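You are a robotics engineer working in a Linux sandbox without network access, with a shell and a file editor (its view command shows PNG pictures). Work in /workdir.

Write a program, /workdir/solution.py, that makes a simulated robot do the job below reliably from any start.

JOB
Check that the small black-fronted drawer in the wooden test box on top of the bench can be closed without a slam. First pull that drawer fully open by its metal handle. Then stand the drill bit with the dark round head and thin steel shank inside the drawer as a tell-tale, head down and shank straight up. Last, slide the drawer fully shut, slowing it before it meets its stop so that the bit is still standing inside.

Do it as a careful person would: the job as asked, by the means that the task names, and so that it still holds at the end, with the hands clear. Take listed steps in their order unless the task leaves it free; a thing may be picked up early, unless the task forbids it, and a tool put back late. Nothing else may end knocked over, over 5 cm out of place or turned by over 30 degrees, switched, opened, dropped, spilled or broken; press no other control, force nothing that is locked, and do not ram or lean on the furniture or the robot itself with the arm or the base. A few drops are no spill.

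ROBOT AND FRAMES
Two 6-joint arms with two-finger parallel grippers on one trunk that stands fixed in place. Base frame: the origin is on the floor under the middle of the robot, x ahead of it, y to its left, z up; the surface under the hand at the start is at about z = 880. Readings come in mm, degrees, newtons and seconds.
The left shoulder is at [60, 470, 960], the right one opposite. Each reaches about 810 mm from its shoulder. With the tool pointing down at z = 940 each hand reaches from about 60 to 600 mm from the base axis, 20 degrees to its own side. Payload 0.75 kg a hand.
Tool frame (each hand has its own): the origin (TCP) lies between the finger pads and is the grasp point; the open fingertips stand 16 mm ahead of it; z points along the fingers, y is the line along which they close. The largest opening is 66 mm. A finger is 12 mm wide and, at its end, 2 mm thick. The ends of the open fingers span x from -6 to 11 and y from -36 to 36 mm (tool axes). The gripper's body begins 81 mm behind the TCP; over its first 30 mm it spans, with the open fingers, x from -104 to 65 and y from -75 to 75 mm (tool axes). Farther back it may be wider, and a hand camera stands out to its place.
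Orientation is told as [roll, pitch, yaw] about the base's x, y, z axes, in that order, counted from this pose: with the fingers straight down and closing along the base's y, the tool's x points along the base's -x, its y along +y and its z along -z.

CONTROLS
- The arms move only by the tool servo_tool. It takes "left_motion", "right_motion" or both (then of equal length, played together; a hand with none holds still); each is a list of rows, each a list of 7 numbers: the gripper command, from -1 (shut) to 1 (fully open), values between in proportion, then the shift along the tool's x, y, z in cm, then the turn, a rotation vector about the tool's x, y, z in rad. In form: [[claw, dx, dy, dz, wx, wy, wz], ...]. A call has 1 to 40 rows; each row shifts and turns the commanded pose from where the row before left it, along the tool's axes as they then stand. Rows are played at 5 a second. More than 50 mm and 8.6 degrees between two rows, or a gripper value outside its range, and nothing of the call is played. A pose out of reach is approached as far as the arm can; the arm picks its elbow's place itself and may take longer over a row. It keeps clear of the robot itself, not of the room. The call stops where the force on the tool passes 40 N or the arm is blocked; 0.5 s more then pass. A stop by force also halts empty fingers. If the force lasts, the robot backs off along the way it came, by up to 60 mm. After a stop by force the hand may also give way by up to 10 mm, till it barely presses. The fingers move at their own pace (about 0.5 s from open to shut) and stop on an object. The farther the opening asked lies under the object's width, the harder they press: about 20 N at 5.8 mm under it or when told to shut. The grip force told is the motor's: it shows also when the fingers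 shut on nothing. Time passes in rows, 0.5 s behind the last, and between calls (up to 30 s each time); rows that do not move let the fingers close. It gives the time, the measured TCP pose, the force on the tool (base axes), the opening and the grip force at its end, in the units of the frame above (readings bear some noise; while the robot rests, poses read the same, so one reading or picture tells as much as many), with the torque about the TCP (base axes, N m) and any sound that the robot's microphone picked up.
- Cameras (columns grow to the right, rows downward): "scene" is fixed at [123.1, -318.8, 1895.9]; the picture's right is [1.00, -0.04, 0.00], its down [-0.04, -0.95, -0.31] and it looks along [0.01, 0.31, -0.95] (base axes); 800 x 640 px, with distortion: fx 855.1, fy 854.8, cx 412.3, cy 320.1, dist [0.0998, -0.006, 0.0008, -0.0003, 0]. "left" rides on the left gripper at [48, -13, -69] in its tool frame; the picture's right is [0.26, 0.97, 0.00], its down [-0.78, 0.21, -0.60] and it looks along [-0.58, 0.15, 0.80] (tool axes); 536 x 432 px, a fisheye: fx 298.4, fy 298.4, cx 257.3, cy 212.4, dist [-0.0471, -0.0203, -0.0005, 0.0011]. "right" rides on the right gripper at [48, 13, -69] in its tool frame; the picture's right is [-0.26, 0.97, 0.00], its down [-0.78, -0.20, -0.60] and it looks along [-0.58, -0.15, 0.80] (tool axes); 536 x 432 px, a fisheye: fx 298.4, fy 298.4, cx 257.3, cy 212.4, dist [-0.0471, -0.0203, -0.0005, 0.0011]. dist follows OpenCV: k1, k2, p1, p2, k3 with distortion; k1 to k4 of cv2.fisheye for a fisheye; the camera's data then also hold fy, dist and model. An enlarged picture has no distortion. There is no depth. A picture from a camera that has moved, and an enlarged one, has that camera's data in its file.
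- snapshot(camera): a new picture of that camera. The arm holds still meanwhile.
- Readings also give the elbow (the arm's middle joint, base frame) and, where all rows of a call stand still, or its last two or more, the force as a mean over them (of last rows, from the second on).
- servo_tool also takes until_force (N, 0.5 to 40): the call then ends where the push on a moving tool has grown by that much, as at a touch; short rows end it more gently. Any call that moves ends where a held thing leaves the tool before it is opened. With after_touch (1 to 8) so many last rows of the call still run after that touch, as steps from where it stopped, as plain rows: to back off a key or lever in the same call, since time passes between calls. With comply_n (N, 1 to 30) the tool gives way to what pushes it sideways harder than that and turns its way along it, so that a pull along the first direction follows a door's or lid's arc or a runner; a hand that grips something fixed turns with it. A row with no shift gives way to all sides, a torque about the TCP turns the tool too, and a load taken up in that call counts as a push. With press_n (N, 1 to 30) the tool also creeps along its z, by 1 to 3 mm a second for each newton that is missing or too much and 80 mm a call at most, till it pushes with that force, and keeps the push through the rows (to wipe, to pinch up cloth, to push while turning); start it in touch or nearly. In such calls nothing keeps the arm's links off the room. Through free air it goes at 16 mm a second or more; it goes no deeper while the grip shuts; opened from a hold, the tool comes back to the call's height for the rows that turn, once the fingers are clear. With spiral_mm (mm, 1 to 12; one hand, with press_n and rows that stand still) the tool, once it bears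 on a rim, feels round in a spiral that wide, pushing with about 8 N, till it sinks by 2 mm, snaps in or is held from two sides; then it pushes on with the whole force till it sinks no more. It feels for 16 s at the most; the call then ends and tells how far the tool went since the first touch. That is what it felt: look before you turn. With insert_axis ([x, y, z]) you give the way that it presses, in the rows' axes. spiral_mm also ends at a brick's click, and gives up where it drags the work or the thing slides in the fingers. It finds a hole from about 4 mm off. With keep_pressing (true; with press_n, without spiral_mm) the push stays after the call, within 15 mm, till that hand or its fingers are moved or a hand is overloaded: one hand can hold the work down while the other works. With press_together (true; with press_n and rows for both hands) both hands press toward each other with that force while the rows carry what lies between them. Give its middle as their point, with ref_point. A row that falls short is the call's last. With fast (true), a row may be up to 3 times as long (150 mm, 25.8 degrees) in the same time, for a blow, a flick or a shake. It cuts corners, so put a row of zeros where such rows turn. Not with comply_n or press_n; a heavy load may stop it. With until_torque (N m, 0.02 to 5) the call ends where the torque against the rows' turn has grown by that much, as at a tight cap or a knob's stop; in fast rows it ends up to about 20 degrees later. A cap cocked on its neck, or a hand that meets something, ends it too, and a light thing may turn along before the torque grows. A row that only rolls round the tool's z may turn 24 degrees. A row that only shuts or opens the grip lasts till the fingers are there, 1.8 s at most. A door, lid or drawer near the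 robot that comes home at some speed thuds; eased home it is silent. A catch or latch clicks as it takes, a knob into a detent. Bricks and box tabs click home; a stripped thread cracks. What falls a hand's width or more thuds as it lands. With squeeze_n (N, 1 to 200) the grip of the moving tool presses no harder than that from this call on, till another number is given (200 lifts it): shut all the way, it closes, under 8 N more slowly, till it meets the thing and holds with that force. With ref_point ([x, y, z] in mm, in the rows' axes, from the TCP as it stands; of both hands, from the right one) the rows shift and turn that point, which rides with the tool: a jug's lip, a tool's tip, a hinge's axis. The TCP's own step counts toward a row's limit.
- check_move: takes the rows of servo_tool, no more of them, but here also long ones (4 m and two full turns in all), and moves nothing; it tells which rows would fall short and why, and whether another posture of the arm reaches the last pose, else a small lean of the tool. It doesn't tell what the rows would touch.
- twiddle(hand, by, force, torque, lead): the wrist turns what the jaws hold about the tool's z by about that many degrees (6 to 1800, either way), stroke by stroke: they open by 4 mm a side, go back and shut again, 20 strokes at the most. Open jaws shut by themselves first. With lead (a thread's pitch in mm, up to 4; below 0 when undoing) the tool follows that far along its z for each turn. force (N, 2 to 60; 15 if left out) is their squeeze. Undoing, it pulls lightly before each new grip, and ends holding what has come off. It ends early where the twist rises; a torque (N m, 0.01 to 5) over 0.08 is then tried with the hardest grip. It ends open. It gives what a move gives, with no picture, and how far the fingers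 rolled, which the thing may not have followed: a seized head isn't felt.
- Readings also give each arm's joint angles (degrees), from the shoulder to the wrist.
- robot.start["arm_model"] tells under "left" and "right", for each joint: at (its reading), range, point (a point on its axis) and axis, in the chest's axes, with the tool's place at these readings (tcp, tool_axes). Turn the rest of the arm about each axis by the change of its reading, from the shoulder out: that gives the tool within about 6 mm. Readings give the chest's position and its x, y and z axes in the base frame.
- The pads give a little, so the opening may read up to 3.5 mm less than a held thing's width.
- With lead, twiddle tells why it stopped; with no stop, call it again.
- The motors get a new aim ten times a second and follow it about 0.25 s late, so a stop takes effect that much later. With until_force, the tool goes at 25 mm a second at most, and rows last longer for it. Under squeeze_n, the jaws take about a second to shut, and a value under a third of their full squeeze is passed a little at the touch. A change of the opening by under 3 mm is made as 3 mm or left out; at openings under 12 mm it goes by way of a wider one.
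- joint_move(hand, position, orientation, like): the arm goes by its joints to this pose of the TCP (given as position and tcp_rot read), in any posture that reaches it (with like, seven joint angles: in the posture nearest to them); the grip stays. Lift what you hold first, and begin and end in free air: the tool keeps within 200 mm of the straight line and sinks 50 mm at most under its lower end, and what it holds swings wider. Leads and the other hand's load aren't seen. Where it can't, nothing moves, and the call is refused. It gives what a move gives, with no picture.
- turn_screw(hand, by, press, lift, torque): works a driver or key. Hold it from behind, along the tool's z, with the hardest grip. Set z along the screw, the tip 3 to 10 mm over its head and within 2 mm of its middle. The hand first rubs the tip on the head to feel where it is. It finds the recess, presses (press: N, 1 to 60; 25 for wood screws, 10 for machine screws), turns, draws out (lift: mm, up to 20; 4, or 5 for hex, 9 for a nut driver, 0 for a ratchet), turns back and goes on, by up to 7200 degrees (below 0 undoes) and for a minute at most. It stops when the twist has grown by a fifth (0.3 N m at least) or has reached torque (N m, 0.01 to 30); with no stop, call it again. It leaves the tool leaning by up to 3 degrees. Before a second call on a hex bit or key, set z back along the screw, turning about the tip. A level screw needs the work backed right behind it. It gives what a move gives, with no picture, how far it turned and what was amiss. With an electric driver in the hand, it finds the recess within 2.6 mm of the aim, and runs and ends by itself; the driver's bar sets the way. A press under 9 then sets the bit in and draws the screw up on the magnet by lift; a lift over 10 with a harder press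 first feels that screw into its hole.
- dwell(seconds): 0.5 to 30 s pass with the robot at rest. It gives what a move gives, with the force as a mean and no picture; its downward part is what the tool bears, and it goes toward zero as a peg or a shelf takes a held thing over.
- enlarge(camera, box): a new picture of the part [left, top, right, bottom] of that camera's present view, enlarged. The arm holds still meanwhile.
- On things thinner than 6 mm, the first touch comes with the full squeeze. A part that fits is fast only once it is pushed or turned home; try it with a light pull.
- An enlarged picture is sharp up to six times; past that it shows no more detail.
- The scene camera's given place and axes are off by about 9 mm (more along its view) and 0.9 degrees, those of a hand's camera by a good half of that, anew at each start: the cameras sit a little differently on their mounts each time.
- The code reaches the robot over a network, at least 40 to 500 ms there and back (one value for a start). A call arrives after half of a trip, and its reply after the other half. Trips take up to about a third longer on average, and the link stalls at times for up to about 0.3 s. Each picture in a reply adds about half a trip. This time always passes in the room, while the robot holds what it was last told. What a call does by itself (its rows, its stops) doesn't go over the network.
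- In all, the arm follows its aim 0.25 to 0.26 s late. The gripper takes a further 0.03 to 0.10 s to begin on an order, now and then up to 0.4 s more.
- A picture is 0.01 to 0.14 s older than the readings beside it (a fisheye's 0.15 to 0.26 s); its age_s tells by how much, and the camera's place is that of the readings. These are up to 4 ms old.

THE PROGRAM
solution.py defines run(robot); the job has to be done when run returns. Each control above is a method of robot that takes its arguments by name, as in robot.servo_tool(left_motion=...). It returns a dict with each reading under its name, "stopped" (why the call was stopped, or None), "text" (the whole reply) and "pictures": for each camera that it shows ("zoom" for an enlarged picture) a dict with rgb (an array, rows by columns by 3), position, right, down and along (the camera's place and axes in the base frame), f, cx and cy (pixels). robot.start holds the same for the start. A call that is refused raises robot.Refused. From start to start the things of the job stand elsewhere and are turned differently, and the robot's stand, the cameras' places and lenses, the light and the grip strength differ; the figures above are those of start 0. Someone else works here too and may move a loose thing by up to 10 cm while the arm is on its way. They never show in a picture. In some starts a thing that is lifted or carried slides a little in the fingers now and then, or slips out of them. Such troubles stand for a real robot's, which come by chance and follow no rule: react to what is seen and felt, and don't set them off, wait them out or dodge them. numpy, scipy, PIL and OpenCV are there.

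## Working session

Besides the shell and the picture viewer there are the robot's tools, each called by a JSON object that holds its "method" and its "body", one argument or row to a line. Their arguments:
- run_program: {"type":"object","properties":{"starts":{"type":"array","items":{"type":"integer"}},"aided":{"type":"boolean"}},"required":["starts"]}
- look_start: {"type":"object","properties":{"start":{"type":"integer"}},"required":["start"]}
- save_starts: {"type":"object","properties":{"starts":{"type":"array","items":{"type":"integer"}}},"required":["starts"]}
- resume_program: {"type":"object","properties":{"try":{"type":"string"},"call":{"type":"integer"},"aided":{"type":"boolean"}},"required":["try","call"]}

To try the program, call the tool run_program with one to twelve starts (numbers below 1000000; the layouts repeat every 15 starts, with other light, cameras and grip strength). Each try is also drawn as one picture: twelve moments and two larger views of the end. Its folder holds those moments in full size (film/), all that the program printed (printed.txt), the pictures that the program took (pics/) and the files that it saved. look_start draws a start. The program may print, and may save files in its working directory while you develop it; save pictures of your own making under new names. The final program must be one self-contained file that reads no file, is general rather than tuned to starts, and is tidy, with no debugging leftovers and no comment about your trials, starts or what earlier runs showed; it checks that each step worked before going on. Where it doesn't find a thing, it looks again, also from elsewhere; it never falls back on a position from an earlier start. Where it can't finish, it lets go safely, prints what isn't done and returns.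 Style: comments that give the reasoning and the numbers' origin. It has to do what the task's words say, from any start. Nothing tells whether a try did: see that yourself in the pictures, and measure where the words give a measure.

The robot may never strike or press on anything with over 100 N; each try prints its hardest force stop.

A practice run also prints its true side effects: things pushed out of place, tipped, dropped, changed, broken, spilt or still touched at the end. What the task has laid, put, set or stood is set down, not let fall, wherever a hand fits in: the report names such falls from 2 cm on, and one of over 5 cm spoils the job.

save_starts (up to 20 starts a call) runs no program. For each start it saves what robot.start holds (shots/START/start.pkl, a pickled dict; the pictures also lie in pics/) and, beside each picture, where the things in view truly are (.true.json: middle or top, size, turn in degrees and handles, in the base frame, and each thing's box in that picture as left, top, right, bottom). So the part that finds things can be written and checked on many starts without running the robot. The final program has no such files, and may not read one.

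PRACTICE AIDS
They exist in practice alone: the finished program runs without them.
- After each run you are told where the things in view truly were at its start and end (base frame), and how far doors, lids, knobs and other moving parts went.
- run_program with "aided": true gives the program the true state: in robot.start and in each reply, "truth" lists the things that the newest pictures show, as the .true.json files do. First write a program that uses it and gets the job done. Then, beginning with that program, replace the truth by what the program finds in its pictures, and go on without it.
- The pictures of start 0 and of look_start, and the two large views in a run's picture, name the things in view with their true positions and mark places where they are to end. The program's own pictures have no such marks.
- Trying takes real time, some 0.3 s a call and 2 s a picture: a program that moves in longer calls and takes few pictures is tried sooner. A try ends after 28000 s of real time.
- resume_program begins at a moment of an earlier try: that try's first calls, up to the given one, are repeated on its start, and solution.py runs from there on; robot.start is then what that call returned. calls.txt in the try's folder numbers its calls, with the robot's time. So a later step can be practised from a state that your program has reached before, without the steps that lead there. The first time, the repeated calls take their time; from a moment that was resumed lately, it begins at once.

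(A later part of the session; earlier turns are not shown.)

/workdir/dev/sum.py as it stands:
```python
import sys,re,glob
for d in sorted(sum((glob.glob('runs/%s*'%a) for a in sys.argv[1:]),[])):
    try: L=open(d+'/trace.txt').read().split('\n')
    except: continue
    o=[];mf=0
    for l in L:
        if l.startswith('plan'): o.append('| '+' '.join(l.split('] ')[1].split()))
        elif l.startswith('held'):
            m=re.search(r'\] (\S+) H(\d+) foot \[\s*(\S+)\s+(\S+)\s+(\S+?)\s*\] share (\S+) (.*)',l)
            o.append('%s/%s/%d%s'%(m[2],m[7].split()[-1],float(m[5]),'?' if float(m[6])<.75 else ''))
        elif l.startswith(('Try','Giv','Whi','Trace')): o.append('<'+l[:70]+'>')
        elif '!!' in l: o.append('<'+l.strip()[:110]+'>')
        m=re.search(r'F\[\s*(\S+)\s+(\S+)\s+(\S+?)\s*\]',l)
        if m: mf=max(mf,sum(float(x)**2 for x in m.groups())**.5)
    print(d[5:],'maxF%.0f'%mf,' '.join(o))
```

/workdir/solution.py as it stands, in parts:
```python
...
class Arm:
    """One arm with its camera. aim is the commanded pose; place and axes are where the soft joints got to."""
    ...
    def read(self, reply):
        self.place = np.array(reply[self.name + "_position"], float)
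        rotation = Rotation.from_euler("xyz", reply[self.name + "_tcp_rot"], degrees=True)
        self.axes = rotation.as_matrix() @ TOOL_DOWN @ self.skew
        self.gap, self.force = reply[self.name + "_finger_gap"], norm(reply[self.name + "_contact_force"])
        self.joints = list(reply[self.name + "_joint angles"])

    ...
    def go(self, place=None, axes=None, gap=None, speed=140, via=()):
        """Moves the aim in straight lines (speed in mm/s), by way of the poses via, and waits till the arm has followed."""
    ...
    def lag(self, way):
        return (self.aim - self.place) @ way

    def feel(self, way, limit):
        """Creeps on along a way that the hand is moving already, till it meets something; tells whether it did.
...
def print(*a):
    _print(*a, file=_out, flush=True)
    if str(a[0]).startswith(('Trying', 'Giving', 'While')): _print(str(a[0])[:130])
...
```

{"method": "run_program", "body": {
  "starts": [109,122,123,128,116,120,121,131],
  "aided": true
}}

```text
start 109: the program ran to its end; ended at 170 s after 109 calls; force stops 0; side effects: none; picture: runs/024_start109/film.png
truly, at the start (base frame, mm): test drawer middle [623.0, 60.0, 937.0], slid to 0.0 (shut 0.0, open 220.0); 26 mm cup bit middle [391.0, -118.0, 914.0], turned 97.0 degrees; runner tester switch middle [497.0, -140.0, 978.0], turned to -0.0 degrees (shut 0.0, open 90.0); blank plaque middle [389.0, -219.0, 889.0], turned -90.0 degrees; runner tester zero button middle [503.0, -140.0, 920.0], slid to -0.0 (shut 0.0, open 5.0); grooved carcass middle [470.0, 402.0, 927.0], turned 180.0 degrees
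truly, at the end (base frame, mm): test drawer middle [623.0, 60.0, 937.0], slid to -0.0 (shut 0.0, open 220.0); 26 mm cup bit middle [635.0, 67.0, 953.0], turned 109.0 degrees; blank plaque middle [389.0, -219.0, 889.0], turned -90.0 degrees; runner tester switch middle [497.0, -140.0, 978.0], turned to -0.0 degrees (shut 0.0, open 90.0); runner tester zero button middle [503.0, -140.0, 920.0], slid to -0.0 (shut 0.0, open 5.0); dowels drawer middle [544.0, -6.0, 716.0], slid to 0.0 (shut 0.0, open 336.0); branding press ram middle [569.0, -410.0, 1043.0], slid to -0.0 (shut 0.0, open 44.0); grooved carcass middle [470.0, 402.0, 927.0], turned 180.0 degrees; die heater switch middle [447.0, -565.0, 928.0], turned to -0.0 degrees (shut 0.0, open 90.0); branding press lever middle [573.0, -465.0, 1280.0], turned to -0.0 degrees (shut 0.0, open 80.0)
truly, parts that move: test drawer slides from 0 (shut) to 220 (open) mm: 0 at the start, 0 to 220 on the way, -0 at the end; runner tester switch turns from 0 (shut) to 90 (open) degrees: -0 at the start, -0 to -0 on the way, -0 at the end; runner tester zero button slides from 0 (shut) to 5 (open) mm: -0 at the start, -0 to -0 on the way, -0 at the end; branding press ram slides from 0 (shut) to 44 (open) mm: -0 at the start, -0 to -0 on the way, -0 at the end; dowels drawer slides from 0 (shut) to 336 (open) mm: 0 at the start, 0 to 0 on the way, 0 at the end; die heater switch turns from 0 (shut) to 90 (open) degrees: -0 at the start, -0 to -0 on the way, -0 at the end; branding press lever turns from 0 (shut) to 80 (open) degrees: -0 at the start, -0 to -0 on the way, -0 at the end; screws drawer slides from 0 (shut) to 336 (open) mm: 0 at the start, 0 to 0 on the way, 0 at the end

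start 122: the program ran to its end; ended at 257 s after 161 calls; force stops 0; side effects: none; picture: runs/024_start122/film.png
truly, at the start (base frame, mm): test drawer middle [623.0, 160.0, 937.0], slid to 0.0 (shut 0.0, open 220.0); 26 mm cup bit middle [481.0, -5.0, 914.0], turned -17.0 degrees; runner tester switch middle [497.0, -40.0, 978.0], turned to -0.0 degrees (shut 0.0, open 90.0); runner tester zero button middle [503.0, -40.0, 920.0], slid to -0.0 (shut 0.0, open 5.0); blank plaque middle [389.0, -209.0, 889.0], turned -90.0 degrees; grooved carcass middle [470.0, 502.0, 927.0], turned 180.0 degrees; branding press ram middle [569.0, -310.0, 1043.0], slid to -0.0 (shut 0.0, open 44.0); white divider middle [470.0, 692.0, 887.0], turned 180.0 degrees
truly, at the end (base frame, mm): test drawer middle [623.0, 160.0, 937.0], slid to 0.0 (shut 0.0, open 220.0); 26 mm cup bit middle [585.0, 127.0, 953.0], turned 35.0 degrees; runner tester switch middle [497.0, -40.0, 978.0], turned to -0.0 degrees (shut 0.0, open 90.0); runner tester zero button middle [503.0, -40.0, 920.0], slid to -0.0 (shut 0.0, open 5.0); blank plaque middle [389.0, -209.0, 889.0], turned -90.0 degrees; dowels drawer middle [544.0, 94.0, 716.0], slid to 0.0 (shut 0.0, open 336.0); branding press ram middle [569.0, -310.0, 1043.0], slid to -0.0 (shut 0.0, open 44.0); branding press lever middle [573.0, -365.0, 1280.0], turned to -0.0 degrees (shut 0.0, open 80.0); die heater switch middle [447.0, -465.0, 928.0], turned to -0.0 degrees (shut 0.0, open 90.0)
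truly, parts that move: test drawer slides from 0 (shut) to 220 (open) mm: 0 at the start, 0 to 220 on the way, 0 at the end; runner tester switch turns from 0 (shut) to 90 (open) degrees: -0 at the start, -0 to -0 on the way, -0 at the end; runner tester zero button slides from 0 (shut) to 5 (open) mm: -0 at the start, -0 to -0 on the way, -0 at the end; branding press ram slides from 0 (shut) to 44 (open) mm: -0 at the start, -0 to -0 on the way, -0 at the end; die heater switch turns from 0 (shut) to 90 (open) degrees: -0 at the start, -0 to -0 on the way, -0 at the end; dowels drawer slides from 0 (shut) to 336 (open) mm: 0 at the start, 0 to 0 on the way, 0 at the end; branding press lever turns from 0 (shut) to 80 (open) degrees: -0 at the start, -0 to -0 on the way, -0 at the end; thickness gauge ram slides from 0 (shut) to 45 (open) mm: 0 at the start, 0 to 0 on the way, 0 at the end

start 123: the program ran to its end; ended at 194 s after 114 calls; force stops 0; side effects: none; picture: runs/024_start123/film.png
truly, at the start (base frame, mm): test drawer middle [573.0, 160.0, 937.0], slid to 0.0 (shut 0.0, open 220.0); 26 mm cup bit middle [329.0, -76.0, 914.0], turned 36.0 degrees; runner tester switch middle [447.0, -40.0, 978.0], turned to -0.0 degrees (shut 0.0, open 90.0); blank plaque middle [339.0, -164.0, 889.0], turned -90.0 degrees; runner tester zero button middle [453.0, -40.0, 920.0], slid to -0.0 (shut 0.0, open 5.0); grooved carcass middle [420.0, 502.0, 927.0], turned 180.0 degrees; branding press ram middle [519.0, -310.0, 1043.0], slid to -0.0 (shut 0.0, open 44.0); branding press lever middle [523.0, -365.0, 1280.0], turned to -0.0 degrees (shut 0.0, open 80.0)
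truly, at the end (base frame, mm): test drawer middle [573.0, 160.0, 937.0], slid to -0.0 (shut 0.0, open 220.0); 26 mm cup bit middle [525.0, 126.0, 953.0], turned 77.0 degrees; runner tester switch middle [447.0, -40.0, 978.0], turned to -0.0 degrees (shut 0.0, open 90.0); blank plaque middle [339.0, -164.0, 889.0], turned -90.0 degrees; runner tester zero button middle [453.0, -40.0, 920.0], slid to -0.0 (shut 0.0, open 5.0); branding press ram middle [519.0, -310.0, 1043.0], slid to -0.0 (shut 0.0, open 44.0); dowels drawer middle [494.0, 94.0, 716.0], slid to 0.0 (shut 0.0, open 336.0); grooved carcass middle [420.0, 502.0, 927.0], turned 180.0 degrees; die heater switch middle [397.0, -465.0, 928.0], turned to -0.0 degrees (shut 0.0, open 90.0); branding press lever middle [523.0, -365.0, 1280.0], turned to -0.0 degrees (shut 0.0, open 80.0)
truly, parts that move: test drawer slides from 0 (shut) to 220 (open) mm: 0 at the start, 0 to 220 on the way, -0 at the end; runner tester switch turns from 0 (shut) to 90 (open) degrees: -0 at the start, -0 to -0 on the way, -0 at the end; runner tester zero button slides from 0 (shut) to 5 (open) mm: -0 at the start, -0 to -0 on the way, -0 at the end; branding press ram slides from 0 (shut) to 44 (open) mm: -0 at the start, -0 to -0 on the way, -0 at the end; branding press lever turns from 0 (shut) to 80 (open) degrees: -0 at the start, -0 to -0 on the way, -0 at the end; die heater switch turns from 0 (shut) to 90 (open) degrees: -0 at the start, -0 to -0 on the way, -0 at the end; dowels drawer slides from 0 (shut) to 336 (open) mm: 0 at the start, 0 to 0 on the way, 0 at the end; screws drawer slides from 0 (shut) to 336 (open) mm: 0 at the start, 0 to 0 on the way, 0 at the end

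start 128: the program ran to its end; ended at 207 s after 131 calls; force stops 0; side effects: none; picture: runs/024_start128/film.png
truly, at the start (base frame, mm): test drawer middle [523.0, 160.0, 937.0], slid to 0.0 (shut 0.0, open 220.0); 26 mm cup bit middle [401.0, -183.0, 914.0], turned 46.0 degrees; runner tester switch middle [397.0, -40.0, 978.0], turned to -0.0 degrees (shut 0.0, open 90.0); runner tester zero button middle [403.0, -40.0, 920.0], slid to -0.0 (shut 0.0, open 5.0); grooved carcass middle [370.0, 502.0, 927.0], turned 180.0 degrees; branding press ram middle [469.0, -310.0, 1043.0], slid to -0.0 (shut 0.0, open 44.0); blank plaque middle [289.0, -326.0, 889.0], turned -90.0 degrees; mortised block middle [590.0, 482.0, 899.0], turned 180.0 degrees; dowels drawer middle [444.0, 94.0, 716.0], slid to 0.0 (shut 0.0, open 336.0); cable sleeve middle [540.0, 592.0, 894.0], turned -180.0 degrees; branding press lever middle [473.0, -365.0, 1280.0], turned to -0.0 degrees (shut 0.0, open 80.0)
truly, at the end (base frame, mm): test drawer middle [523.0, 160.0, 937.0], slid to -0.0 (shut 0.0, open 220.0); 26 mm cup bit middle [491.0, 130.0, 953.0], turned 117.0 degrees; runner tester switch middle [397.0, -40.0, 978.0], turned to -0.0 degrees (shut 0.0, open 90.0); runner tester zero button middle [403.0, -40.0, 920.0], slid to -0.0 (shut 0.0, open 5.0); blank plaque middle [289.0, -326.0, 889.0], turned -90.0 degrees; branding press ram middle [469.0, -310.0, 1043.0], slid to -0.0 (shut 0.0, open 44.0); dowels drawer middle [444.0, 94.0, 716.0], slid to 0.0 (shut 0.0, open 336.0); grooved carcass middle [370.0, 502.0, 927.0], turned 180.0 degrees; die heater switch middle [347.0, -465.0, 928.0], turned to -0.0 degrees (shut 0.0, open 90.0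); branding press lever middle [473.0, -365.0, 1280.0], turned to -0.0 degrees (shut 0.0, open 80.0); mortised block middle [590.0, 482.0, 899.0], turned 180.0 degrees
truly, parts that move: test drawer slides from 0 (shut) to 220 (open) mm: 0 at the start, 0 to 220 on the way, -0 at the end; runner tester switch turns from 0 (shut) to 90 (open) degrees: -0 at the start, -0 to -0 on the way, -0 at the end; runner tester zero button slides from 0 (shut) to 5 (open) mm: -0 at the start, -0 to -0 on the way, -0 at the end; branding press ram slides from 0 (shut) to 44 (open) mm: -0 at the start, -0 to -0 on the way, -0 at the end; dowels drawer slides from 0 (shut) to 336 (open) mm: 0 at the start, 0 to 0 on the way, 0 at the end; branding press lever turns from 0 (shut) to 80 (open) degrees: -0 at the start, -0 to -0 on the way, -0 at the end; die heater switch turns from 0 (shut) to 90 (open) degrees: -0 at the start, -0 to -0 on the way, -0 at the end; thickness gauge ram slides from 0 (shut) to 45 (open) mm: 0 at the start, 0 to 0 on the way, 0 at the end

start 116: the program ran to its end; ended at 166 s after 110 calls; force stops 0; side effects: none; picture: runs/024_start116/film.png
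truly, at the start (base frame, mm): test drawer middle [523.0, 110.0, 937.0], slid to 0.0 (shut 0.0, open 220.0); 26 mm cup bit middle [279.0, -286.0, 914.0], turned -178.0 degrees; runner tester switch middle [397.0, -90.0, 978.0], turned to -0.0 degrees (shut 0.0, open 90.0); runner tester zero button middle [403.0, -90.0, 920.0], slid to -0.0 (shut 0.0, open 5.0); branding press ram middle [469.0, -360.0, 1043.0], slid to -0.0 (shut 0.0, open 44.0); dowels drawer middle [444.0, 44.0, 716.0], slid to 0.0 (shut 0.0, open 336.0)
truly, at the end (base frame, mm): test drawer middle [523.0, 110.0, 937.0], slid to -0.0 (shut 0.0, open 220.0); 26 mm cup bit middle [537.0, 125.0, 953.0], turned -152.0 degrees; runner tester switch middle [397.0, -90.0, 978.0], turned to -0.0 degrees (shut 0.0, open 90.0); runner tester zero button middle [403.0, -90.0, 920.0], slid to -0.0 (shut 0.0, open 5.0); dowels drawer middle [444.0, 44.0, 716.0], slid to 0.0 (shut 0.0, open 336.0); branding press ram middle [469.0, -360.0, 1043.0], slid to -0.0 (shut 0.0, open 44.0); blank plaque middle [289.0, -511.0, 889.0], turned -90.0 degrees; die heater switch middle [347.0, -515.0, 928.0], turned to -0.0 degrees (shut 0.0, open 90.0); branding press lever middle [473.0, -415.0, 1280.0], turned to -0.0 degrees (shut 0.0, open 80.0)
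truly, parts that move: test drawer slides from 0 (shut) to 220 (open) mm: 0 at the start, 0 to 220 on the way, -0 at the end; runner tester switch turns from 0 (shut) to 90 (open) degrees: -0 at the start, -0 to -0 on the way, -0 at the end; runner tester zero button slides from 0 (shut) to 5 (open) mm: -0 at the start, -0 to -0 on the way, -0 at the end; branding press ram slides from 0 (shut) to 44 (open) mm: -0 at the start, -0 to -0 on the way, -0 at the end; dowels drawer slides from 0 (shut) to 336 (open) mm: 0 at the start, 0 to 0 on the way, 0 at the end; die heater switch turns from 0 (shut) to 90 (open) degrees: -0 at the start, -0 to -0 on the way, -0 at the end; branding press lever turns from 0 (shut) to 80 (open) degrees: -0 at the start, -0 to -0 on the way, -0 at the end; screws drawer slides from 0 (shut) to 336 (open) mm: 0 at the start, 0 to 0 on the way, 0 at the end

start 120: the program ran to its end; ended at 174 s after 105 calls; force stops 0; side effects: none; picture: runs/024_start120/film.png
truly, at the start (base frame, mm): test drawer middle [523.0, 110.0, 937.0], slid to 0.0 (shut 0.0, open 220.0); 26 mm cup bit middle [291.0, -266.0, 914.0], turned -130.0 degrees; runner tester switch middle [397.0, -90.0, 978.0], turned to -0.0 degrees (shut 0.0, open 90.0); runner tester zero button middle [403.0, -90.0, 920.0], slid to -0.0 (shut 0.0, open 5.0); branding press ram middle [469.0, -360.0, 1043.0], slid to -0.0 (shut 0.0, open 44.0); grooved carcass middle [370.0, 452.0, 927.0], turned 180.0 degrees; blank plaque middle [289.0, -435.0, 889.0], turned -90.0 degrees; dowels drawer middle [444.0, 44.0, 716.0], slid to 0.0 (shut 0.0, open 336.0); die heater switch middle [347.0, -515.0, 928.0], turned to -0.0 degrees (shut 0.0, open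 90.0)
truly, at the end (base frame, mm): test drawer middle [523.0, 110.0, 937.0], slid to -0.0 (shut 0.0, open 220.0); 26 mm cup bit middle [533.0, 124.0, 953.0], turned -109.0 degrees; runner tester switch middle [397.0, -90.0, 978.0], turned to -0.0 degrees (shut 0.0, open 90.0); runner tester zero button middle [403.0, -90.0, 920.0], slid to -0.0 (shut 0.0, open 5.0); branding press ram middle [469.0, -360.0, 1043.0], slid to -0.0 (shut 0.0, open 44.0); dowels drawer middle [444.0, 44.0, 716.0], slid to 0.0 (shut 0.0, open 336.0); blank plaque middle [289.0, -435.0, 889.0], turned -90.0 degrees; grooved carcass middle [370.0, 452.0, 927.0], turned 180.0 degrees; die heater switch middle [347.0, -515.0, 928.0], turned to -0.0 degrees (shut 0.0, open 90.0); branding press lever middle [473.0, -415.0, 1280.0], turned to -0.0 degrees (shut 0.0, open 80.0)
truly, parts that move: test drawer slides from 0 (shut) to 220 (open) mm: 0 at the start, 0 to 220 on the way, -0 at the end; runner tester switch turns from 0 (shut) to 90 (open) degrees: -0 at the start, -0 to -0 on the way, -0 at the end; runner tester zero button slides from 0 (shut) to 5 (open) mm: -0 at the start, -0 to -0 on the way, -0 at the end; branding press ram slides from 0 (shut) to 44 (open) mm: -0 at the start, -0 to -0 on the way, -0 at the end; dowels drawer slides from 0 (shut) to 336 (open) mm: 0 at the start, 0 to 0 on the way, 0 at the end; die heater switch turns from 0 (shut) to 90 (open) degrees: -0 at the start, -0 to -0 on the way, -0 at the end; branding press lever turns from 0 (shut) to 80 (open) degrees: -0 at the start, -0 to -0 on the way, -0 at the end; screws drawer slides from 0 (shut) to 336 (open) mm: 0 at the start, 0 to 0 on the way, 0 at the end

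start 121: the program ran to its end; ended at 200 s after 116 calls; force stops 0; side effects: none; picture: runs/024_start121/film.png
truly, at the start (base frame, mm): test drawer middle [523.0, 160.0, 937.0], slid to 0.0 (shut 0.0, open 220.0); 26 mm cup bit middle [261.0, -328.0, 914.0], turned 126.0 degrees; runner tester switch middle [397.0, -40.0, 978.0], turned to -0.0 degrees (shut 0.0, open 90.0); white divider middle [370.0, 692.0, 887.0], turned 180.0 degrees; runner tester zero button middle [403.0, -40.0, 920.0], slid to -0.0 (shut 0.0, open 5.0); branding press ram middle [469.0, -310.0, 1043.0], slid to -0.0 (shut 0.0, open 44.0); grooved carcass middle [370.0, 502.0, 927.0], turned 180.0 degrees; cable hole sample middle [570.0, 702.0, 890.0], turned 180.0 degrees; blank plaque middle [289.0, -442.0, 889.0], turned -90.0 degrees; branding press lever middle [473.0, -365.0, 1280.0], turned to -0.0 degrees (shut 0.0, open 80.0); die heater switch middle [347.0, -465.0, 928.0], turned to -0.0 degrees (shut 0.0, open 90.0); dowels drawer middle [444.0, 94.0, 716.0], slid to 0.0 (shut 0.0, open 336.0)
truly, at the end (base frame, mm): test drawer middle [523.0, 160.0, 937.0], slid to -0.0 (shut 0.0, open 220.0); 26 mm cup bit middle [479.0, 131.0, 953.0], turned -139.0 degrees; runner tester switch middle [397.0, -40.0, 978.0], turned to -0.0 degrees (shut 0.0, open 90.0); runner tester zero button middle [403.0, -40.0, 920.0], slid to -0.0 (shut 0.0, open 5.0); dowels drawer middle [444.0, 94.0, 716.0], slid to 0.0 (shut 0.0, open 336.0); branding press ram middle [469.0, -310.0, 1043.0], slid to -0.0 (shut 0.0, open 44.0); blank plaque middle [289.0, -442.0, 889.0], turned -90.0 degrees; die heater switch middle [347.0, -465.0, 928.0], turned to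 -0.0 degrees (shut 0.0, open 90.0); branding press lever middle [473.0, -365.0, 1280.0], turned to -0.0 degrees (shut 0.0, open 80.0)
truly, parts that move: test drawer slides from 0 (shut) to 220 (open) mm: 0 at the start, 0 to 220 on the way, -0 at the end; runner tester switch turns from 0 (shut) to 90 (open) degrees: -0 at the start, -0 to -0 on the way, -0 at the end; runner tester zero button slides from 0 (shut) to 5 (open) mm: -0 at the start, -0 to -0 on the way, -0 at the end; branding press ram slides from 0 (shut) to 44 (open) mm: -0 at the start, -0 to -0 on the way, -0 at the end; branding press lever turns from 0 (shut) to 80 (open) degrees: -0 at the start, -0 to -0 on the way, -0 at the end; die heater switch turns from 0 (shut) to 90 (open) degrees: -0 at the start, -0 to -0 on the way, -0 at the end; dowels drawer slides from 0 (shut) to 336 (open) mm: 0 at the start, 0 to 0 on the way, 0 at the end; screws drawer slides from 0 (shut) to 336 (open) mm: 0 at the start, 0 to 0 on the way, 0 at the end

start 131: the program ran to its end; ended at 180 s after 108 calls; force stops 0; side effects: none; picture: runs/024_start131/film.png
truly, at the start (base frame, mm): test drawer middle [523.0, 110.0, 937.0], slid to 0.0 (shut 0.0, open 220.0); 26 mm cup bit middle [279.0, -286.0, 914.0], turned -178.0 degrees; runner tester switch middle [397.0, -90.0, 978.0], turned to -0.0 degrees (shut 0.0, open 90.0); runner tester zero button middle [403.0, -90.0, 920.0], slid to -0.0 (shut 0.0, open 5.0); grooved carcass middle [370.0, 452.0, 927.0], turned 180.0 degrees; branding press ram middle [469.0, -360.0, 1043.0], slid to -0.0 (shut 0.0, open 44.0); dowels drawer middle [444.0, 44.0, 716.0], slid to 0.0 (shut 0.0, open 336.0); die heater switch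 middle [347.0, -515.0, 928.0], turned to -0.0 degrees (shut 0.0, open 90.0); blank plaque middle [289.0, -511.0, 889.0], turned -90.0 degrees
truly, at the end (base frame, mm): test drawer middle [523.0, 110.0, 937.0], slid to -0.0 (shut 0.0, open 220.0); 26 mm cup bit middle [535.0, 127.0, 953.0], turned -152.0 degrees; runner tester switch middle [397.0, -90.0, 978.0], turned to -0.0 degrees (shut 0.0, open 90.0); runner tester zero button middle [403.0, -90.0, 920.0], slid to -0.0 (shut 0.0, open 5.0); dowels drawer middle [444.0, 44.0, 716.0], slid to 0.0 (shut 0.0, open 336.0); branding press ram middle [469.0, -360.0, 1043.0], slid to -0.0 (shut 0.0, open 44.0); grooved carcass middle [370.0, 452.0, 927.0], turned 180.0 degrees; blank plaque middle [289.0, -511.0, 889.0], turned -90.0 degrees; die heater switch middle [347.0, -515.0, 928.0], turned to -0.0 degrees (shut 0.0, open 90.0); branding press lever middle [473.0, -415.0, 1280.0], turned to -0.0 degrees (shut 0.0, open 80.0)
truly, parts that move: test drawer slides from 0 (shut) to 220 (open) mm: 0 at the start, 0 to 220 on the way, -0 at the end; runner tester switch turns from 0 (shut) to 90 (open) degrees: -0 at the start, -0 to -0 on the way, -0 at the end; runner tester zero button slides from 0 (shut) to 5 (open) mm: -0 at the start, -0 to -0 on the way, -0 at the end; branding press ram slides from 0 (shut) to 44 (open) mm: -0 at the start, -0 to -0 on the way, -0 at the end; dowels drawer slides from 0 (shut) to 336 (open) mm: 0 at the start, 0 to 0 on the way, 0 at the end; die heater switch turns from 0 (shut) to 90 (open) degrees: -0 at the start, -0 to -0 on the way, -0 at the end; branding press lever turns from 0 (shut) to 80 (open) degrees: -0 at the start, -0 to -0 on the way, -0 at the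 end; screws drawer slides from 0 (shut) to 336 (open) mm: 0 at the start, 0 to 0 on the way, 0 at the end
```

```bash
cd /workdir && python3 dev/sum.py 024
```

```text
024_start109 maxF36 | h40 t28 H36 room34.6 s0 | h40 t28 H36 room46.5 s0 36/1/-75 36/1/-45 35/1/-46 35/1/-43 36/5/-38 35/4/14 35/5/15 35/4/-21 36/0/-29
024_start116 maxF31 | h35 t30 H36 room30.6 s0 | h35 t30 H36 room49.4 s0 36/1/-76 36/2/-38 36/2/-33 36/1/23 36/1/21 36/1/-7 36/0/-29
024_start120 maxF34 | h35 t28 H36 room28.8 s0 | h40 t28 H36 room42.2 s0 36/0/-73 36/1/-41 36/2/-34 36/3/20 36/2/17 36/1/-22 36/1/-28
024_start121 maxF31 | h0 t30 H36 room58.6 s0 | h0 t30 H36 room63.0 s0 36/0/-69 36/1/-36 37/5/-37 36/5/20 36/5/16 36/4/-8 36/0/-37
024_start122 maxF33 | h0 t48 H36 room-3.0 s0 | h-5 t46 H52 room-1.6 s0 52/0/-74 52/0/-42? 65/1/-68 66/2/-54 66/2/-47 66/2/-49 66/4/-46 67/2/-67 | h65 t40 H52 room50.0 s0 | h60 t40 H52 room46.7 s0 52/0/-64 52/2/-50 52/2/-34 52/3/24 52/2/17 52/2/-15 52/0/-29?
024_start123 maxF32 | h50 t36 H44 room70.8 s0 | h50 t36 H44 room69.2 s0 44/0/-72 44/1/-30 44/1/-36 43/0/27 43/0/22 43/1/-9 43/0/-28? <!! 105 None ['heard: thud']>
024_start128 maxF30 | h5 t30 H52 room10.2 s0 | h15 t28 H52 room10.3 s0 52/1/-71 52/1/-44 52/1/-44 53/4/-36 52/4/21 52/4/18 52/4/-8 52/3/-34
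024_start131 maxF31 | h35 t30 H36 room27.9 s0 | h35 t30 H36 room48.0 s0 36/1/-76 36/2/-38 36/4/-32 36/3/22 36/3/20 36/3/-9 36/0/-28
```

```bash
cd /workdir && grep -v "bit err" runs/024_start123/trace.txt | tail -42 | cut -c1-170; grep -l "heard" runs/0[12]*/trace.txt
```

```text
 78 R withdraw<set_down        t133 p[303.2  98.5 992.6] lag[-0.8 -1.2 17. ] r1.3 F[13 25  2] g31.9 f0
 79 R withdraw<raise_right_hand t134 p[303.2  98.3 992.7] lag[-0.8 -1.  16.9] r1.3 F[11 24  2] g31.9 f0
 80 R withdraw<raise_right_hand t136 p[ 304.4   79.2 1022.3] lag[-2.  -1.4 16.3] r1.3 F[12 22  3] g31.9 f0
 81 R raise_right_hand<put_bit_in t138 p[ 302.6   77.2 1046. ] lag[-0.2  0.6 17. ] r1.6 F[ -4  -5 -10] g31.9 f0
 82 R watch_bench<put_bit_in   t142 p[ 264.  -114.1 1083.5] lag[-1.4 -1.7  4.5] r0.5 F[ 8 18  6] g65.9 f0
 83 L look_into_tray<put_bit_in t143 p[ 127.5  218.9 1080.4] lag[2.  0.5 7.8] r1.4 F[ 2  0 -9] g43.8 f0
 84 L look_into_tray<put_bit_in t146 p[ 330.7  212.5 1074.1] lag[ 1.7 -0.3  2.3] r0.4 F[-12   7  -9] g65.8 f0
 86 L look_into_tray<put_bit_in t149 p[ 128.5  218.4 1089.1] lag[ 1.   1.  -0.9] r0.7 F[ 2 -2  3] g65.8 f0
 87 L look_into_tray<put_bit_in t151 p[ 129.   217.2 1030.8] lag[ 0.5  2.2 -2.6] r0.7 F[-1 -2  7] g65.8 f0
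 88 L grip_handle<move_drawer  t152 p[ 133.5  158.3 1017.9] lag[-0.4 -2.5  1. ] r0.5 F[ 2 13 -4] g65.8 f0
 89   front err[-0.3 -2.3  4.2] rot[ 0.1 -0.   0. ] panel 53/53 handle 33/40 220.0
      trued left err[-0.3 -2.4  4.2] skew[ 1.8 -0.2  4.9]
 90 L lower_to<grip_handle     t155 p[167.8 153.  978.4] lag[-2.2  1.6 -4.9] r0.8 F[-2 -3  7] g43.8 f0
 91   front err[ 0.4 -3.5  3.6] rot[ 0.4 -0.  -0. ] panel 57/57 handle 38/40 220.0
      trued left err[ 0.4 -3.6  3.6] skew[ 1.9 -0.4  4.6]
 92 L lower_to<grip_handle     t158 p[184.5 151.8 962.6] lag[-2.2  1.6 -3.8] r0.8 F[-2 -2  6] g43.8 f0
 93   front err[ 0.6 -3.4  3.6] rot[-0.1  0.  -0.1] panel 53/53 handle 36/40 220.0
      trued left err[ 0.6 -3.3  3.6] skew[ 1.8 -0.3  4.6]
 94 L bring<grip_handle        t161 p[195.  155.3 955.4] lag[-1.1  0.1 -3.6] r0.8 F[-1 -5  6] g43.8 f0
 95 L grip_handle<move_drawer  t163 p[197.2 154.9 955.4] lag[-3.3  0.5 -3.6] r1.0 F[ 0 -2  5] g9.7 f22
 96 L slide<move_drawer        t165 p[248.4 155.3 954.8] lag[ 2.4  0.1 -3. ] r0.6 F[-7 10  2] g9.7 f22
 97 L slide<move_drawer        t167 p[299.8 155.2 954.7] lag[ 1.8  0.6 -2.9] r0.5 F[-8 11  3] g9.6 f22
 98 L slide<move_drawer        t169 p[343.2 155.6 954.1] lag[ 2.7  0.1 -2.3] r0.2 F[-10  11   1] g9.6 f22
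 99 L slide<move_drawer        t171 p[383.6 155.6 954. ] lag[ 3.3  0.5 -2.2] r0.2 F[-11  10   0] g9.6 f22
100 L slide<move_drawer        t174 p[403.5 155.6 953.9] lag[ 4.   0.5 -2.1] r0.4 F[-12   9   0] g9.6 f22
101 L feel<slide               t176 p[407.  155.8 953.9] lag[ 3.   0.3 -2.1] r0.4 F[-12  11   3] g9.6 f22
102 L feel<slide               t177 p[409.4 155.7 953.9] lag[ 3.1  0.4 -2.1] r0.3 F[-13  10   2] g9.5 f22
103 L feel<slide               t178 p[412.3 155.7 953.9] lag[ 2.7  0.4 -2.1] r0.2 F[-12  13  -1] g9.5 f22
104 L feel<slide               t180 p[414.6 156.  953.6] lag[ 2.9  0.1 -1.8] r0.1 F[-13  12   0] g9.5 f22
   !! 105 None ['heard: thud']
105 L feel<slide               t181 p[416.8 155.9 953.7] lag[ 3.2  0.2 -1.9] r0.1 F[-12  11   0] g9.5 f22
106 L feel<slide               t182 p[418.4 155.7 952.1] lag[ 4.1  0.4 -0.3] r0.4 F[-15  13  -1] g7.6 f22
107 L feel<slide               t184 p[418.6 155.7 952.1] lag[ 6.4  0.4 -0.3] r0.5 F[-19  14   1] g7.6 f22
108 L feel<slide               t185 p[419.1 155.4 951.6] lag[8.4 0.7 0.2] r0.7 F[-24  18   2] g7.4 f22
109 L feel<slide               t186 p[419.8 155.2 950.7] lag[10.2  0.9  1.1] r1.0 F[-26  19   2] g7.3 f22
110 L feel<slide               t188 p[419.8 155.1 950.6] lag[3.6 1.  1.2] r1.0 F[-11   9   2] g7.2 f22
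111 L let_handle_go<move_drawer t189 p[422.2 154.9 952.7] lag[ 1.2  1.2 -0.9] r0.2 F[-7  9 -2] g44.2 f0
112 L withdraw<let_handle_go   t190 p[422.1 156.1 953.8] lag[ 1.3 -0.   6.9] r1.0 F[-5  8 -6] g44.2 f0
113 L withdraw<let_handle_go   t193 p[ 369.7  155.5 1013.8] lag[-0.9  0.6 12. ] r1.8 F[  0   2 -10] g44.2 f0
114   front err[-1.8  0.1  3.7] rot[0.6 0.3 0.3] panel 42/42 handle 35/40 -0.0
      trued left err[-1.5 -0.8  3.9] skew[ 1.6 -1.   4.4]
The drawer was opened fully and eased shut again with the bit standing in it.
runs/010_start3/trace.txt
runs/023_start109/trace.txt
runs/024_start123/trace.txt
```

```bash
cd /workdir && grep -B7 -A5 "heard" runs/010_start3/trace.txt | cut -c1-150; ls runs | tr '\n' ' '; grep -il "thud" runs/*/printed.txt runs/*/calls.txt; for s in 022_start18 023_start108 024_start131; do grep "L feel\|L slide" runs/$s/trace.txt | tail -12 | cut -c1-130; echo; done
```

```text
 76 L slide<shut_drawer        t102 p[254.2 153.9 953.1] lag[ 3.9  1.6 -2.7] r0.9 F[-8  7  1] g7.4
 77 L slide<shut_drawer        t104 p[301.  153.8 953.1] lag[ 5.9  1.7 -2.7] r0.8 F[-9  9  0] g7.4
 78 L slide<shut_drawer        t106 p[348.3 154.  952.5] lag[ 5.6  1.5 -2.1] r0.4 F[-11  11   2] g7.4
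 79 L slide<shut_drawer        t108 p[387.1 154.3 952.3] lag[ 6.5  1.2 -1.9] r0.3 F[-12  11   0] g7.4
 80 L slide<shut_drawer        t111 p[410.8 154.4 952.2] lag[ 4.7  1.1 -1.8] r0.4 F[-12  10   2] g7.4
 81 L feel<slide               t112 p[413.2 154.2 952. ] lag[ 5.3  1.3 -1.6] r0.4 F[-12  11   0] g7.4
 82 L feel<slide               t114 p[416.3 154.2 952.1] lag[ 5.2  1.3 -1.7] r0.3 F[-13  11   1] g7.4
   !! 83 None ['heard: thud']
 83 L feel<slide               t115 p[418.7 154.2 952. ] lag[ 5.8  1.3 -1.6] r0.4 F[-16  14   1] g7.4
 84 L feel<slide               t116 p[419.  154.  951.8] lag[ 8.5  1.5 -1.4] r0.6 F[-24  20   3] g7.4
 85 L feel<slide               t117 p[419.3 153.9 951.5] lag[11.2  1.6 -1.1] r0.7 F[-29  23   4] g7.4
 86 L feel<slide               t118 p[420.  153.3 950.3] lag[13.5  2.2  0.1] r0.9 F[-30  22   4] g7.0
 87 L feel<slide               t120 p[420.  153.3 950.2] lag[5.6 2.2 0.2] r0.7 F[-10   0   9] g7.0
002_start1 003_start7 004_start7 005_start7 008_start7 009_start7 010_start0 010_start1 010_start2 010_start3 010_start4 010_start5 011_start2 012_start1 012_start2 012_start4 012_start5 012_start6 013_start1 013_start2 013_start6 013_start8 014_start6 015_start6 016_start6 017_start6 018_start5 019_start1 019_start10 019_start11 019_start12 019_start13 019_start14 019_start6 019_start8 019_start9 020_start0 021_start15 021_start22 021_start26 022_start16 022_start17 022_start18 022_start19 022_start20 022_start22 023_start101 023_start102 023_start103 023_start104 023_start105 023_start106 023_start107 023_start108 023_start109 023_start110 023_start111 023_start112 024_start109 024_start116 024_start120 024_start121 024_start122 024_start123 024_start128 024_start131 101 L slide<move_drawer        t161 p[403.  155.1 954.5] lag[ 3.3  1.3 -3. ]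 r0.8 F[-12   9   3] g9.9 f22
102 L feel<slide               t162 p[404.9 155.5 954.5] lag[ 3.9  0.9 -3. ] r0.8 F[-11  10   2] g9.9 f22
103 L feel<slide               t163 p[407.3 155.2 954.5] lag[ 4.   1.2 -3. ] r0.8 F[-11  10   2] g9.9 f22
104 L feel<slide               t165 p[409.9 155.2 954.5] lag[ 3.9  1.2 -3. ] r0.8 F[-12  10   3] g9.9 f22
105 L feel<slide               t166 p[411.8 155.1 954.6] lag[ 4.5  1.3 -3.1] r0.8 F[-13  10   2] g9.9 f22
106 L feel<slide               t167 p[414.6 155.3 954.4] lag[ 4.2  1.1 -2.9] r0.7 F[-12   9   3] g9.9 f22
107 L feel<slide               t168 p[416.6 155.2 954.3] lag[ 4.7  1.2 -2.8] r0.7 F[-15  11   4] g9.9 f22
108 L feel<slide               t170 p[418.6 154.9 952. ] lag[ 5.2  1.5 -0.5] r0.6 F[-15  10   3] g7.6 f22
109 L feel<slide               t171 p[418.8 154.8 951.9] lag[ 7.5  1.6 -0.4] r0.7 F[-22  16   4] g7.6 f22
110 L feel<slide               t172 p[419.  154.8 951.4] lag[9.8 1.6 0.1] r0.8 F[-23  17   4] g7.6 f22
111 L feel<slide               t173 p[419.9 154.3 950.8] lag[11.4  2.1  0.7] r1.0 F[-25  15   4] g7.3 f22
112 L feel<slide               t175 p[419.9 154.3 950.7] lag[4.2 2.1 0.8] r0.9 F[-8  3  6] g7.1 f22

129 L slide<move_drawer        t195 p[343.5 153.4 952.8] lag[ 4.3  0.2 -2.9] r0.3 F[-10  12   3] g7.6 f33
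130 L slide<move_drawer        t197 p[383.5 153.7 952.1] lag[ 5.3  0.2 -2.2] r0.3 F[-12   9   2] g7.4 f33
131 L slide<move_drawer        t199 p[405.  153.6 952.2] lag[ 4.9  0.6 -2.3] r0.3 F[-12   8   1] g7.4 f33
132 L feel<slide               t200 p[408.  153.6 952.2] lag[ 4.4  0.6 -2.3] r0.2 F[-12  10   0] g7.4 f33
133 L feel<slide               t202 p[410.1 153.7 952. ] lag[ 4.8  0.5 -2.1] r0.2 F[-13  10   1] g7.4 f33
134 L feel<slide               t203 p[412.1 153.7 952. ] lag[ 5.3  0.5 -2.1] r0.2 F[-12  10   1] g7.4 f33
135 L feel<slide               t204 p[414.3 153.6 951.9] lag[ 5.6  0.6 -2. ] r0.2 F[-12   9   2] g7.4 f33
136 L feel<slide               t205 p[417.2 153.7 952. ] lag[ 5.2  0.5 -2.1] r0.2 F[-12  11   1] g7.4 f33
137 L feel<slide               t206 p[418.6 153.7 952. ] lag[ 6.3  0.5 -2.1] r0.2 F[-14  12   2] g7.4 f33
138 L feel<slide               t208 p[418.8 153.7 951.9] lag[ 8.6  0.5 -2. ] r0.3 F[-19  14   3] g7.4 f34
139 L feel<slide               t209 p[419.  153.6 951.8] lag[10.9  0.6 -1.9] r0.4 F[-27  21   4] g7.4 f34
140 L feel<slide               t210 p[419.  153.6 951.8] lag[ 5.2  0.6 -1.9] r0.4 F[-11   4  10] g7.4 f33

 93 L slide<move_drawer        t157 p[288.5 101.9 951.1] lag[ 5.8  0.9 -4.7] r0.7 F[-8 10  2] g7.5 f26
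 94 L slide<move_drawer        t159 p[330.  101.9 950.9] lag[ 6.2  1.3 -4.5] r0.6 F[-8 12  0] g7.5 f26
 95 L slide<move_drawer        t162 p[352.4 101.8 951.1] lag[ 4.1  1.4 -4.7] r0.5 F[-10  13   2] g7.5 f26
 96 L feel<slide               t163 p[353.8 101.8 951. ] lag[ 5.2  1.4 -4.6] r0.6 F[-10  10   3] g7.5 f26
 97 L feel<slide               t164 p[356.8 101.9 950.8] lag[ 4.7  1.3 -4.4] r0.5 F[-11  13   1] g7.5 f26
 98 L feel<slide               t166 p[358.1 101.9 951.2] lag[ 5.9  1.3 -4.8] r0.4 F[-11  11   2] g7.5 f26
 99 L feel<slide               t167 p[360.6 101.9 950.8] lag[ 5.9  1.3 -4.4] r0.5 F[-11  10   1] g7.5 f26
100 L feel<slide               t168 p[364.  102.2 950.9] lag[ 5.   1.  -4.5] r0.5 F[-10  11   2] g7.5 f26
101 L feel<slide               t170 p[364.4 102.2 950.8] lag[ 7.1  1.  -4.4] r0.6 F[-11  10   3] g7.5 f26
102 L feel<slide               t171 p[364.6 102.1 950.8] lag[ 9.4  1.1 -4.4] r0.6 F[-20  18   4] g7.5 f27
103 L feel<slide               t172 p[364.8 102.  950.7] lag[11.7  1.2 -4.3] r0.6 F[-20  19   4] g7.5 f26
104 L feel<slide               t174 p[364.6 102.  950.8] lag[ 5.4  1.2 -4.4] r0.5 F[-8  4  6] g7.4 f26
```

```bash
cd /workdir && cat src/*.py > solution.py && cat >> solution.py <<'E'

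def run(robot):
    r=robot.start
    a=Arm.__new__(Arm);a.robot=robot;a.name='left';a.skew=np.eye(3);a.read(r);a.aim,a.aim_axes,a.asked_gap=a.place+[4,0,-2],a.axes,0
    heard=[]
    class R:
        def servo_tool(s,**k):
            x=robot.servo_tool(**k); heard.append('thud' in x['text']); return x
    a.robot=R()
    a.feel(X,40); stop=a.place[0]; home=a.aim.copy()
    rng=np.random.default_rng(1)
    for speed,step in ((45,99),(30,99),(20,99),(12,99),(8,99),(8,2.5),(4,99),(3,2.5),(2,99)):
        o=[]
        for i in range(6 if speed>15 else 14):
            back=rng.uniform(17,21)
            a.go(home-back*X,speed=25); x0=a.place[0]
            a.go(home-rng.uniform(5,8)*X,speed=12) if speed<12 else 0
            x1=a.place[0];heard.clear()
            end=home+rng.uniform(3,5)*X
            while a.aim[0]<end[0]-.01: a.go(a.aim+min(step,end[0]-a.aim[0])*X,speed=speed)
            o.append(int(any(heard)))
        print(speed,step,o,'%.1f %.1f %.1f'%(x0-stop,x1-stop,a.place[0]-stop))
E
```

```text
(no output)
```

{"method": "resume_program", "body": {
  "try": "runs/024_start123",
  "call": 100
}}

```text
start 123: the program ran to its end; ended at 982 s after 383 calls; force stops 0; side effects: runner tester drawer is still touched; picture: runs/025_start123/film.png
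truly, at the start (base frame, mm): test drawer middle [573.0, 160.0, 937.0], slid to 0.0 (shut 0.0, open 220.0); 26 mm cup bit middle [329.0, -76.0, 914.0], turned 36.0 degrees; runner tester switch middle [447.0, -40.0, 978.0], turned to -0.0 degrees (shut 0.0, open 90.0); blank plaque middle [339.0, -164.0, 889.0], turned -90.0 degrees; runner tester zero button middle [453.0, -40.0, 920.0], slid to -0.0 (shut 0.0, open 5.0); grooved carcass middle [420.0, 502.0, 927.0], turned 180.0 degrees; branding press ram middle [519.0, -310.0, 1043.0], slid to -0.0 (shut 0.0, open 44.0); branding press lever middle [523.0, -365.0, 1280.0], turned to -0.0 degrees (shut 0.0, open 80.0)
truly, at the end (base frame, mm): test drawer middle [573.0, 160.0, 937.0], slid to -0.0 (shut 0.0, open 220.0); 26 mm cup bit middle [525.0, 126.0, 953.0], turned 77.0 degrees; blank plaque middle [339.0, -164.0, 889.0], turned -90.0 degrees; runner tester switch middle [447.0, -40.0, 978.0], turned to -0.0 degrees (shut 0.0, open 90.0); runner tester zero button middle [453.0, -40.0, 920.0], slid to -0.0 (shut 0.0, open 5.0); dowels drawer middle [494.0, 94.0, 716.0], slid to 0.0 (shut 0.0, open 336.0); grooved carcass middle [420.0, 502.0, 927.0], turned 180.0 degrees; branding press ram middle [519.0, -310.0, 1043.0], slid to -0.0 (shut 0.0, open 44.0); die heater switch middle [397.0, -465.0, 928.0], turned to -0.0 degrees (shut 0.0, open 90.0); branding press lever middle [523.0, -365.0, 1280.0], turned to -0.0 degrees (shut 0.0, open 80.0); screws drawer middle [494.0, 94.0, 533.0], slid to 0.0 (shut 0.0, open 336.0); cable sleeve middle [590.0, 592.0, 894.0], turned -180.0 degrees
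truly, parts that move: test drawer slides from 0 (shut) to 220 (open) mm: 0 at the start, 0 to 220 on the way, -0 at the end; runner tester switch turns from 0 (shut) to 90 (open) degrees: -0 at the start, -0 to -0 on the way, -0 at the end; runner tester zero button slides from 0 (shut) to 5 (open) mm: -0 at the start, -0 to -0 on the way, -0 at the end; branding press ram slides from 0 (shut) to 44 (open) mm: -0 at the start, -0 to -0 on the way, -0 at the end; branding press lever turns from 0 (shut) to 80 (open) degrees: -0 at the start, -0 to -0 on the way, -0 at the end; die heater switch turns from 0 (shut) to 90 (open) degrees: -0 at the start, -0 to -0 on the way, -0 at the end; dowels drawer slides from 0 (shut) to 336 (open) mm: 0 at the start, 0 to 0 on the way, 0 at the end; screws drawer slides from 0 (shut) to 336 (open) mm: 0 at the start, 0 to 0 on the way, 0 at the end
45 99 [1, 1, 1, 1, 1, 1] -10.9 -10.9 0.4
30 99 [1, 1, 1, 0, 0, 1] -10.7 -10.7 0.5
20 99 [0, 0, 0, 0, 0, 0] -13.1 -13.1 0.0
12 99 [0, 0, 0, 0, 0, 0, 0, 0, 0, 0, 0, 0, 0, 0] -14.5 -14.5 -2.0
8 99 [0, 0, 0, 0, 0, 0, 0, 0, 0, 0, 0, 0, 0, 0] -14.4 -14.4 -3.1
8 2.5 [0, 0, 0, 0, 0, 0, 0, 0, 0, 0, 0, 0, 0, 0] -20.3 -19.4 -7.9
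4 99 [0, 0, 0, 0, 0, 0, 0, 0, 0, 0, 0, 0, 0, 0] -21.8 -21.6 -13.0
3 2.5 [0, 0, 0, 0, 0, 0, 0, 0, 0, 0, 0, 0, 0, 0] -22.5 -22.6 -15.2
2 99 [0, 0, 0, 0, 0, 0, 0, 0, 0, 0, 0, 0, 0, 0] -13.2 -11.0 -0.4
```

```bash
cd /workdir && cat src/*.py > solution.py && cat >> solution.py <<'E'

def run(robot):
    r=robot.start
    a=Arm.__new__(Arm);a.robot=robot;a.name='left';a.skew=np.eye(3);a.read(r);a.aim,a.aim_axes,a.asked_gap=a.place+[4,0,-2],a.axes,0
    heard=[]
    class R:
        def servo_tool(s,**k):
            x=robot.servo_tool(**k); heard.append('thud' in x['text']); return x
    a.robot=R()
    a.feel(X,40); stop=a.place[0]; lag0=a.lag(X)
    rng=np.random.default_rng(1)
    for speed,step,n in ((8,2.5,70),(3,2.5,50),(20,99,40),(12,99,50),(5,99,50)):
        o=[];ends=[];xs=[]
        for i in range(n):
            a.go(a.aim-rng.uniform(19,21)*X,speed=40); xs.append(a.place[0]-stop)
            if step<9: a.go(a.aim+rng.uniform(8,10)*X,speed=12)
            heard.clear()
            if step>9: a.go(a.aim+19*X,speed=speed)
            k=0
            while a.place[0]<stop-1.2 and k<9: a.go(a.aim+2.5*X,speed=speed if step<9 else 3); k+=1
            if step>9 and k: o.append(-1 if not any(heard) else -2)
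            else: o.append(int(any(heard)))
            ends.append(a.lag(X)-lag0)
            a.aim_fix=a.lag(X)-lag0-3
            a.go(a.aim-a.aim_fix*X,speed=8) if abs(a.aim_fix)>2 else 0
        print(speed,step,{v:o.count(v) for v in set(o)},'from %.1f, push %.1f..%.1f'%(np.mean(xs),min(ends),max(ends)))
E
```

```text
(no output)
```

{"method": "resume_program", "body": {
  "try": "runs/024_start123",
  "call": 100
}}

```text
start 123: the program crashed; ended at 1014 s after 549 calls; force stops 1, the hardest at 40 N; side effects: runner tester drawer is still touched; picture: runs/026_start123/film.png
truly, at the start (base frame, mm): test drawer middle [573.0, 160.0, 937.0], slid to 0.0 (shut 0.0, open 220.0); 26 mm cup bit middle [329.0, -76.0, 914.0], turned 36.0 degrees; runner tester switch middle [447.0, -40.0, 978.0], turned to -0.0 degrees (shut 0.0, open 90.0); blank plaque middle [339.0, -164.0, 889.0], turned -90.0 degrees; runner tester zero button middle [453.0, -40.0, 920.0], slid to -0.0 (shut 0.0, open 5.0); grooved carcass middle [420.0, 502.0, 927.0], turned 180.0 degrees; branding press ram middle [519.0, -310.0, 1043.0], slid to -0.0 (shut 0.0, open 44.0); branding press lever middle [523.0, -365.0, 1280.0], turned to -0.0 degrees (shut 0.0, open 80.0)
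truly, at the end (base frame, mm): test drawer middle [353.0, 160.0, 937.0], slid to 220.0 (shut 0.0, open 220.0); 26 mm cup bit middle [305.0, 126.0, 953.0], turned 77.0 degrees; test drawer tray top [369.0, 160.0, 919.0], turned -90.0 degrees; blank plaque middle [339.0, -164.0, 889.0], turned -90.0 degrees; runner tester switch middle [447.0, -40.0, 978.0], turned to -0.0 degrees (shut 0.0, open 90.0); runner tester zero button middle [453.0, -40.0, 920.0], slid to -0.0 (shut 0.0, open 5.0); branding press ram middle [519.0, -310.0, 1043.0], slid to -0.0 (shut 0.0, open 44.0); dowels drawer middle [494.0, 94.0, 716.0], slid to 0.0 (shut 0.0, open 336.0); die heater switch middle [397.0, -465.0, 928.0], turned to -0.0 degrees (shut 0.0, open 90.0); branding press lever middle [523.0, -365.0, 1280.0], turned to -0.0 degrees (shut 0.0, open 80.0); grooved carcass middle [420.0, 502.0, 927.0], turned 180.0 degrees
truly, parts that move: test drawer slides from 0 (shut) to 220 (open) mm: 0 at the start, 0 to 220 on the way, 220 at the end; runner tester switch turns from 0 (shut) to 90 (open) degrees: -0 at the start, -0 to -0 on the way, -0 at the end; runner tester zero button slides from 0 (shut) to 5 (open) mm: -0 at the start, -0 to -0 on the way, -0 at the end; branding press ram slides from 0 (shut) to 44 (open) mm: -0 at the start, -0 to -0 on the way, -0 at the end; branding press lever turns from 0 (shut) to 80 (open) degrees: -0 at the start, -0 to -0 on the way, -0 at the end; dowels drawer slides from 0 (shut) to 336 (open) mm: 0 at the start, 0 to 0 on the way, 0 at the end; die heater switch turns from 0 (shut) to 90 (open) degrees: -0 at the start, -0 to -0 on the way, -0 at the end; screws drawer slides from 0 (shut) to 336 (open) mm: 0 at the start, 0 to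 0 on the way, 0 at the end
Traceback (most recent call last):
  File "solution.py", line 1176, in run
    a.go(a.aim-rng.uniform(19,21)*X,speed=40); xs.append(a.place[0]-stop)
    ~~~~^^^^^^^^^^^^^^^^^^^^^^^^^^^^^^^^^^^^^
  File "solution.py", line 494, in go
    raise Stopped(reply["stopped"])
<run_path>.Stopped: stopped in row 4 (left hand): the force on the tool passed its limit at 40 N (the readings are from after the stop); the commanded pose is now the measured one
```

```bash
cd /workdir && cat src/*.py > solution.py && cat >> solution.py <<'E'

def run(robot):
    r=robot.start
    a=Arm.__new__(Arm);a.robot=robot;a.name='left';a.skew=np.eye(3);a.read(r);a.aim,a.aim_axes,a.asked_gap=a.place+[4,0,-2],a.axes,0
    f=open('t.txt','w')
    class R:
        def servo_tool(s,**k):
            x=robot.servo_tool(**k); m=np.array(k['left_motion'])
            f.write('%d rows %.1f -> x%.1f F%.0f g%.1f %s\n'%(len(m),10*(m[:,1:4].sum(0)@a.aim_axes.T)[0],x['left_position'][0],x['left_contact_force'][0],x['left_finger_gap'],[l for l in x['text'].split('\n') if not l.startswith(('left','right','time','chest'))])); f.flush(); return x
    a.robot=R()
    a.feel(X,40)
    for i in range(4):
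        a.go(a.aim-20*X,speed=40)
        a.go(a.aim+10*X,speed=12)
        for k in range(4): a.go(a.aim+2.5*X,speed=8)
E
```

```text
(no output)
```

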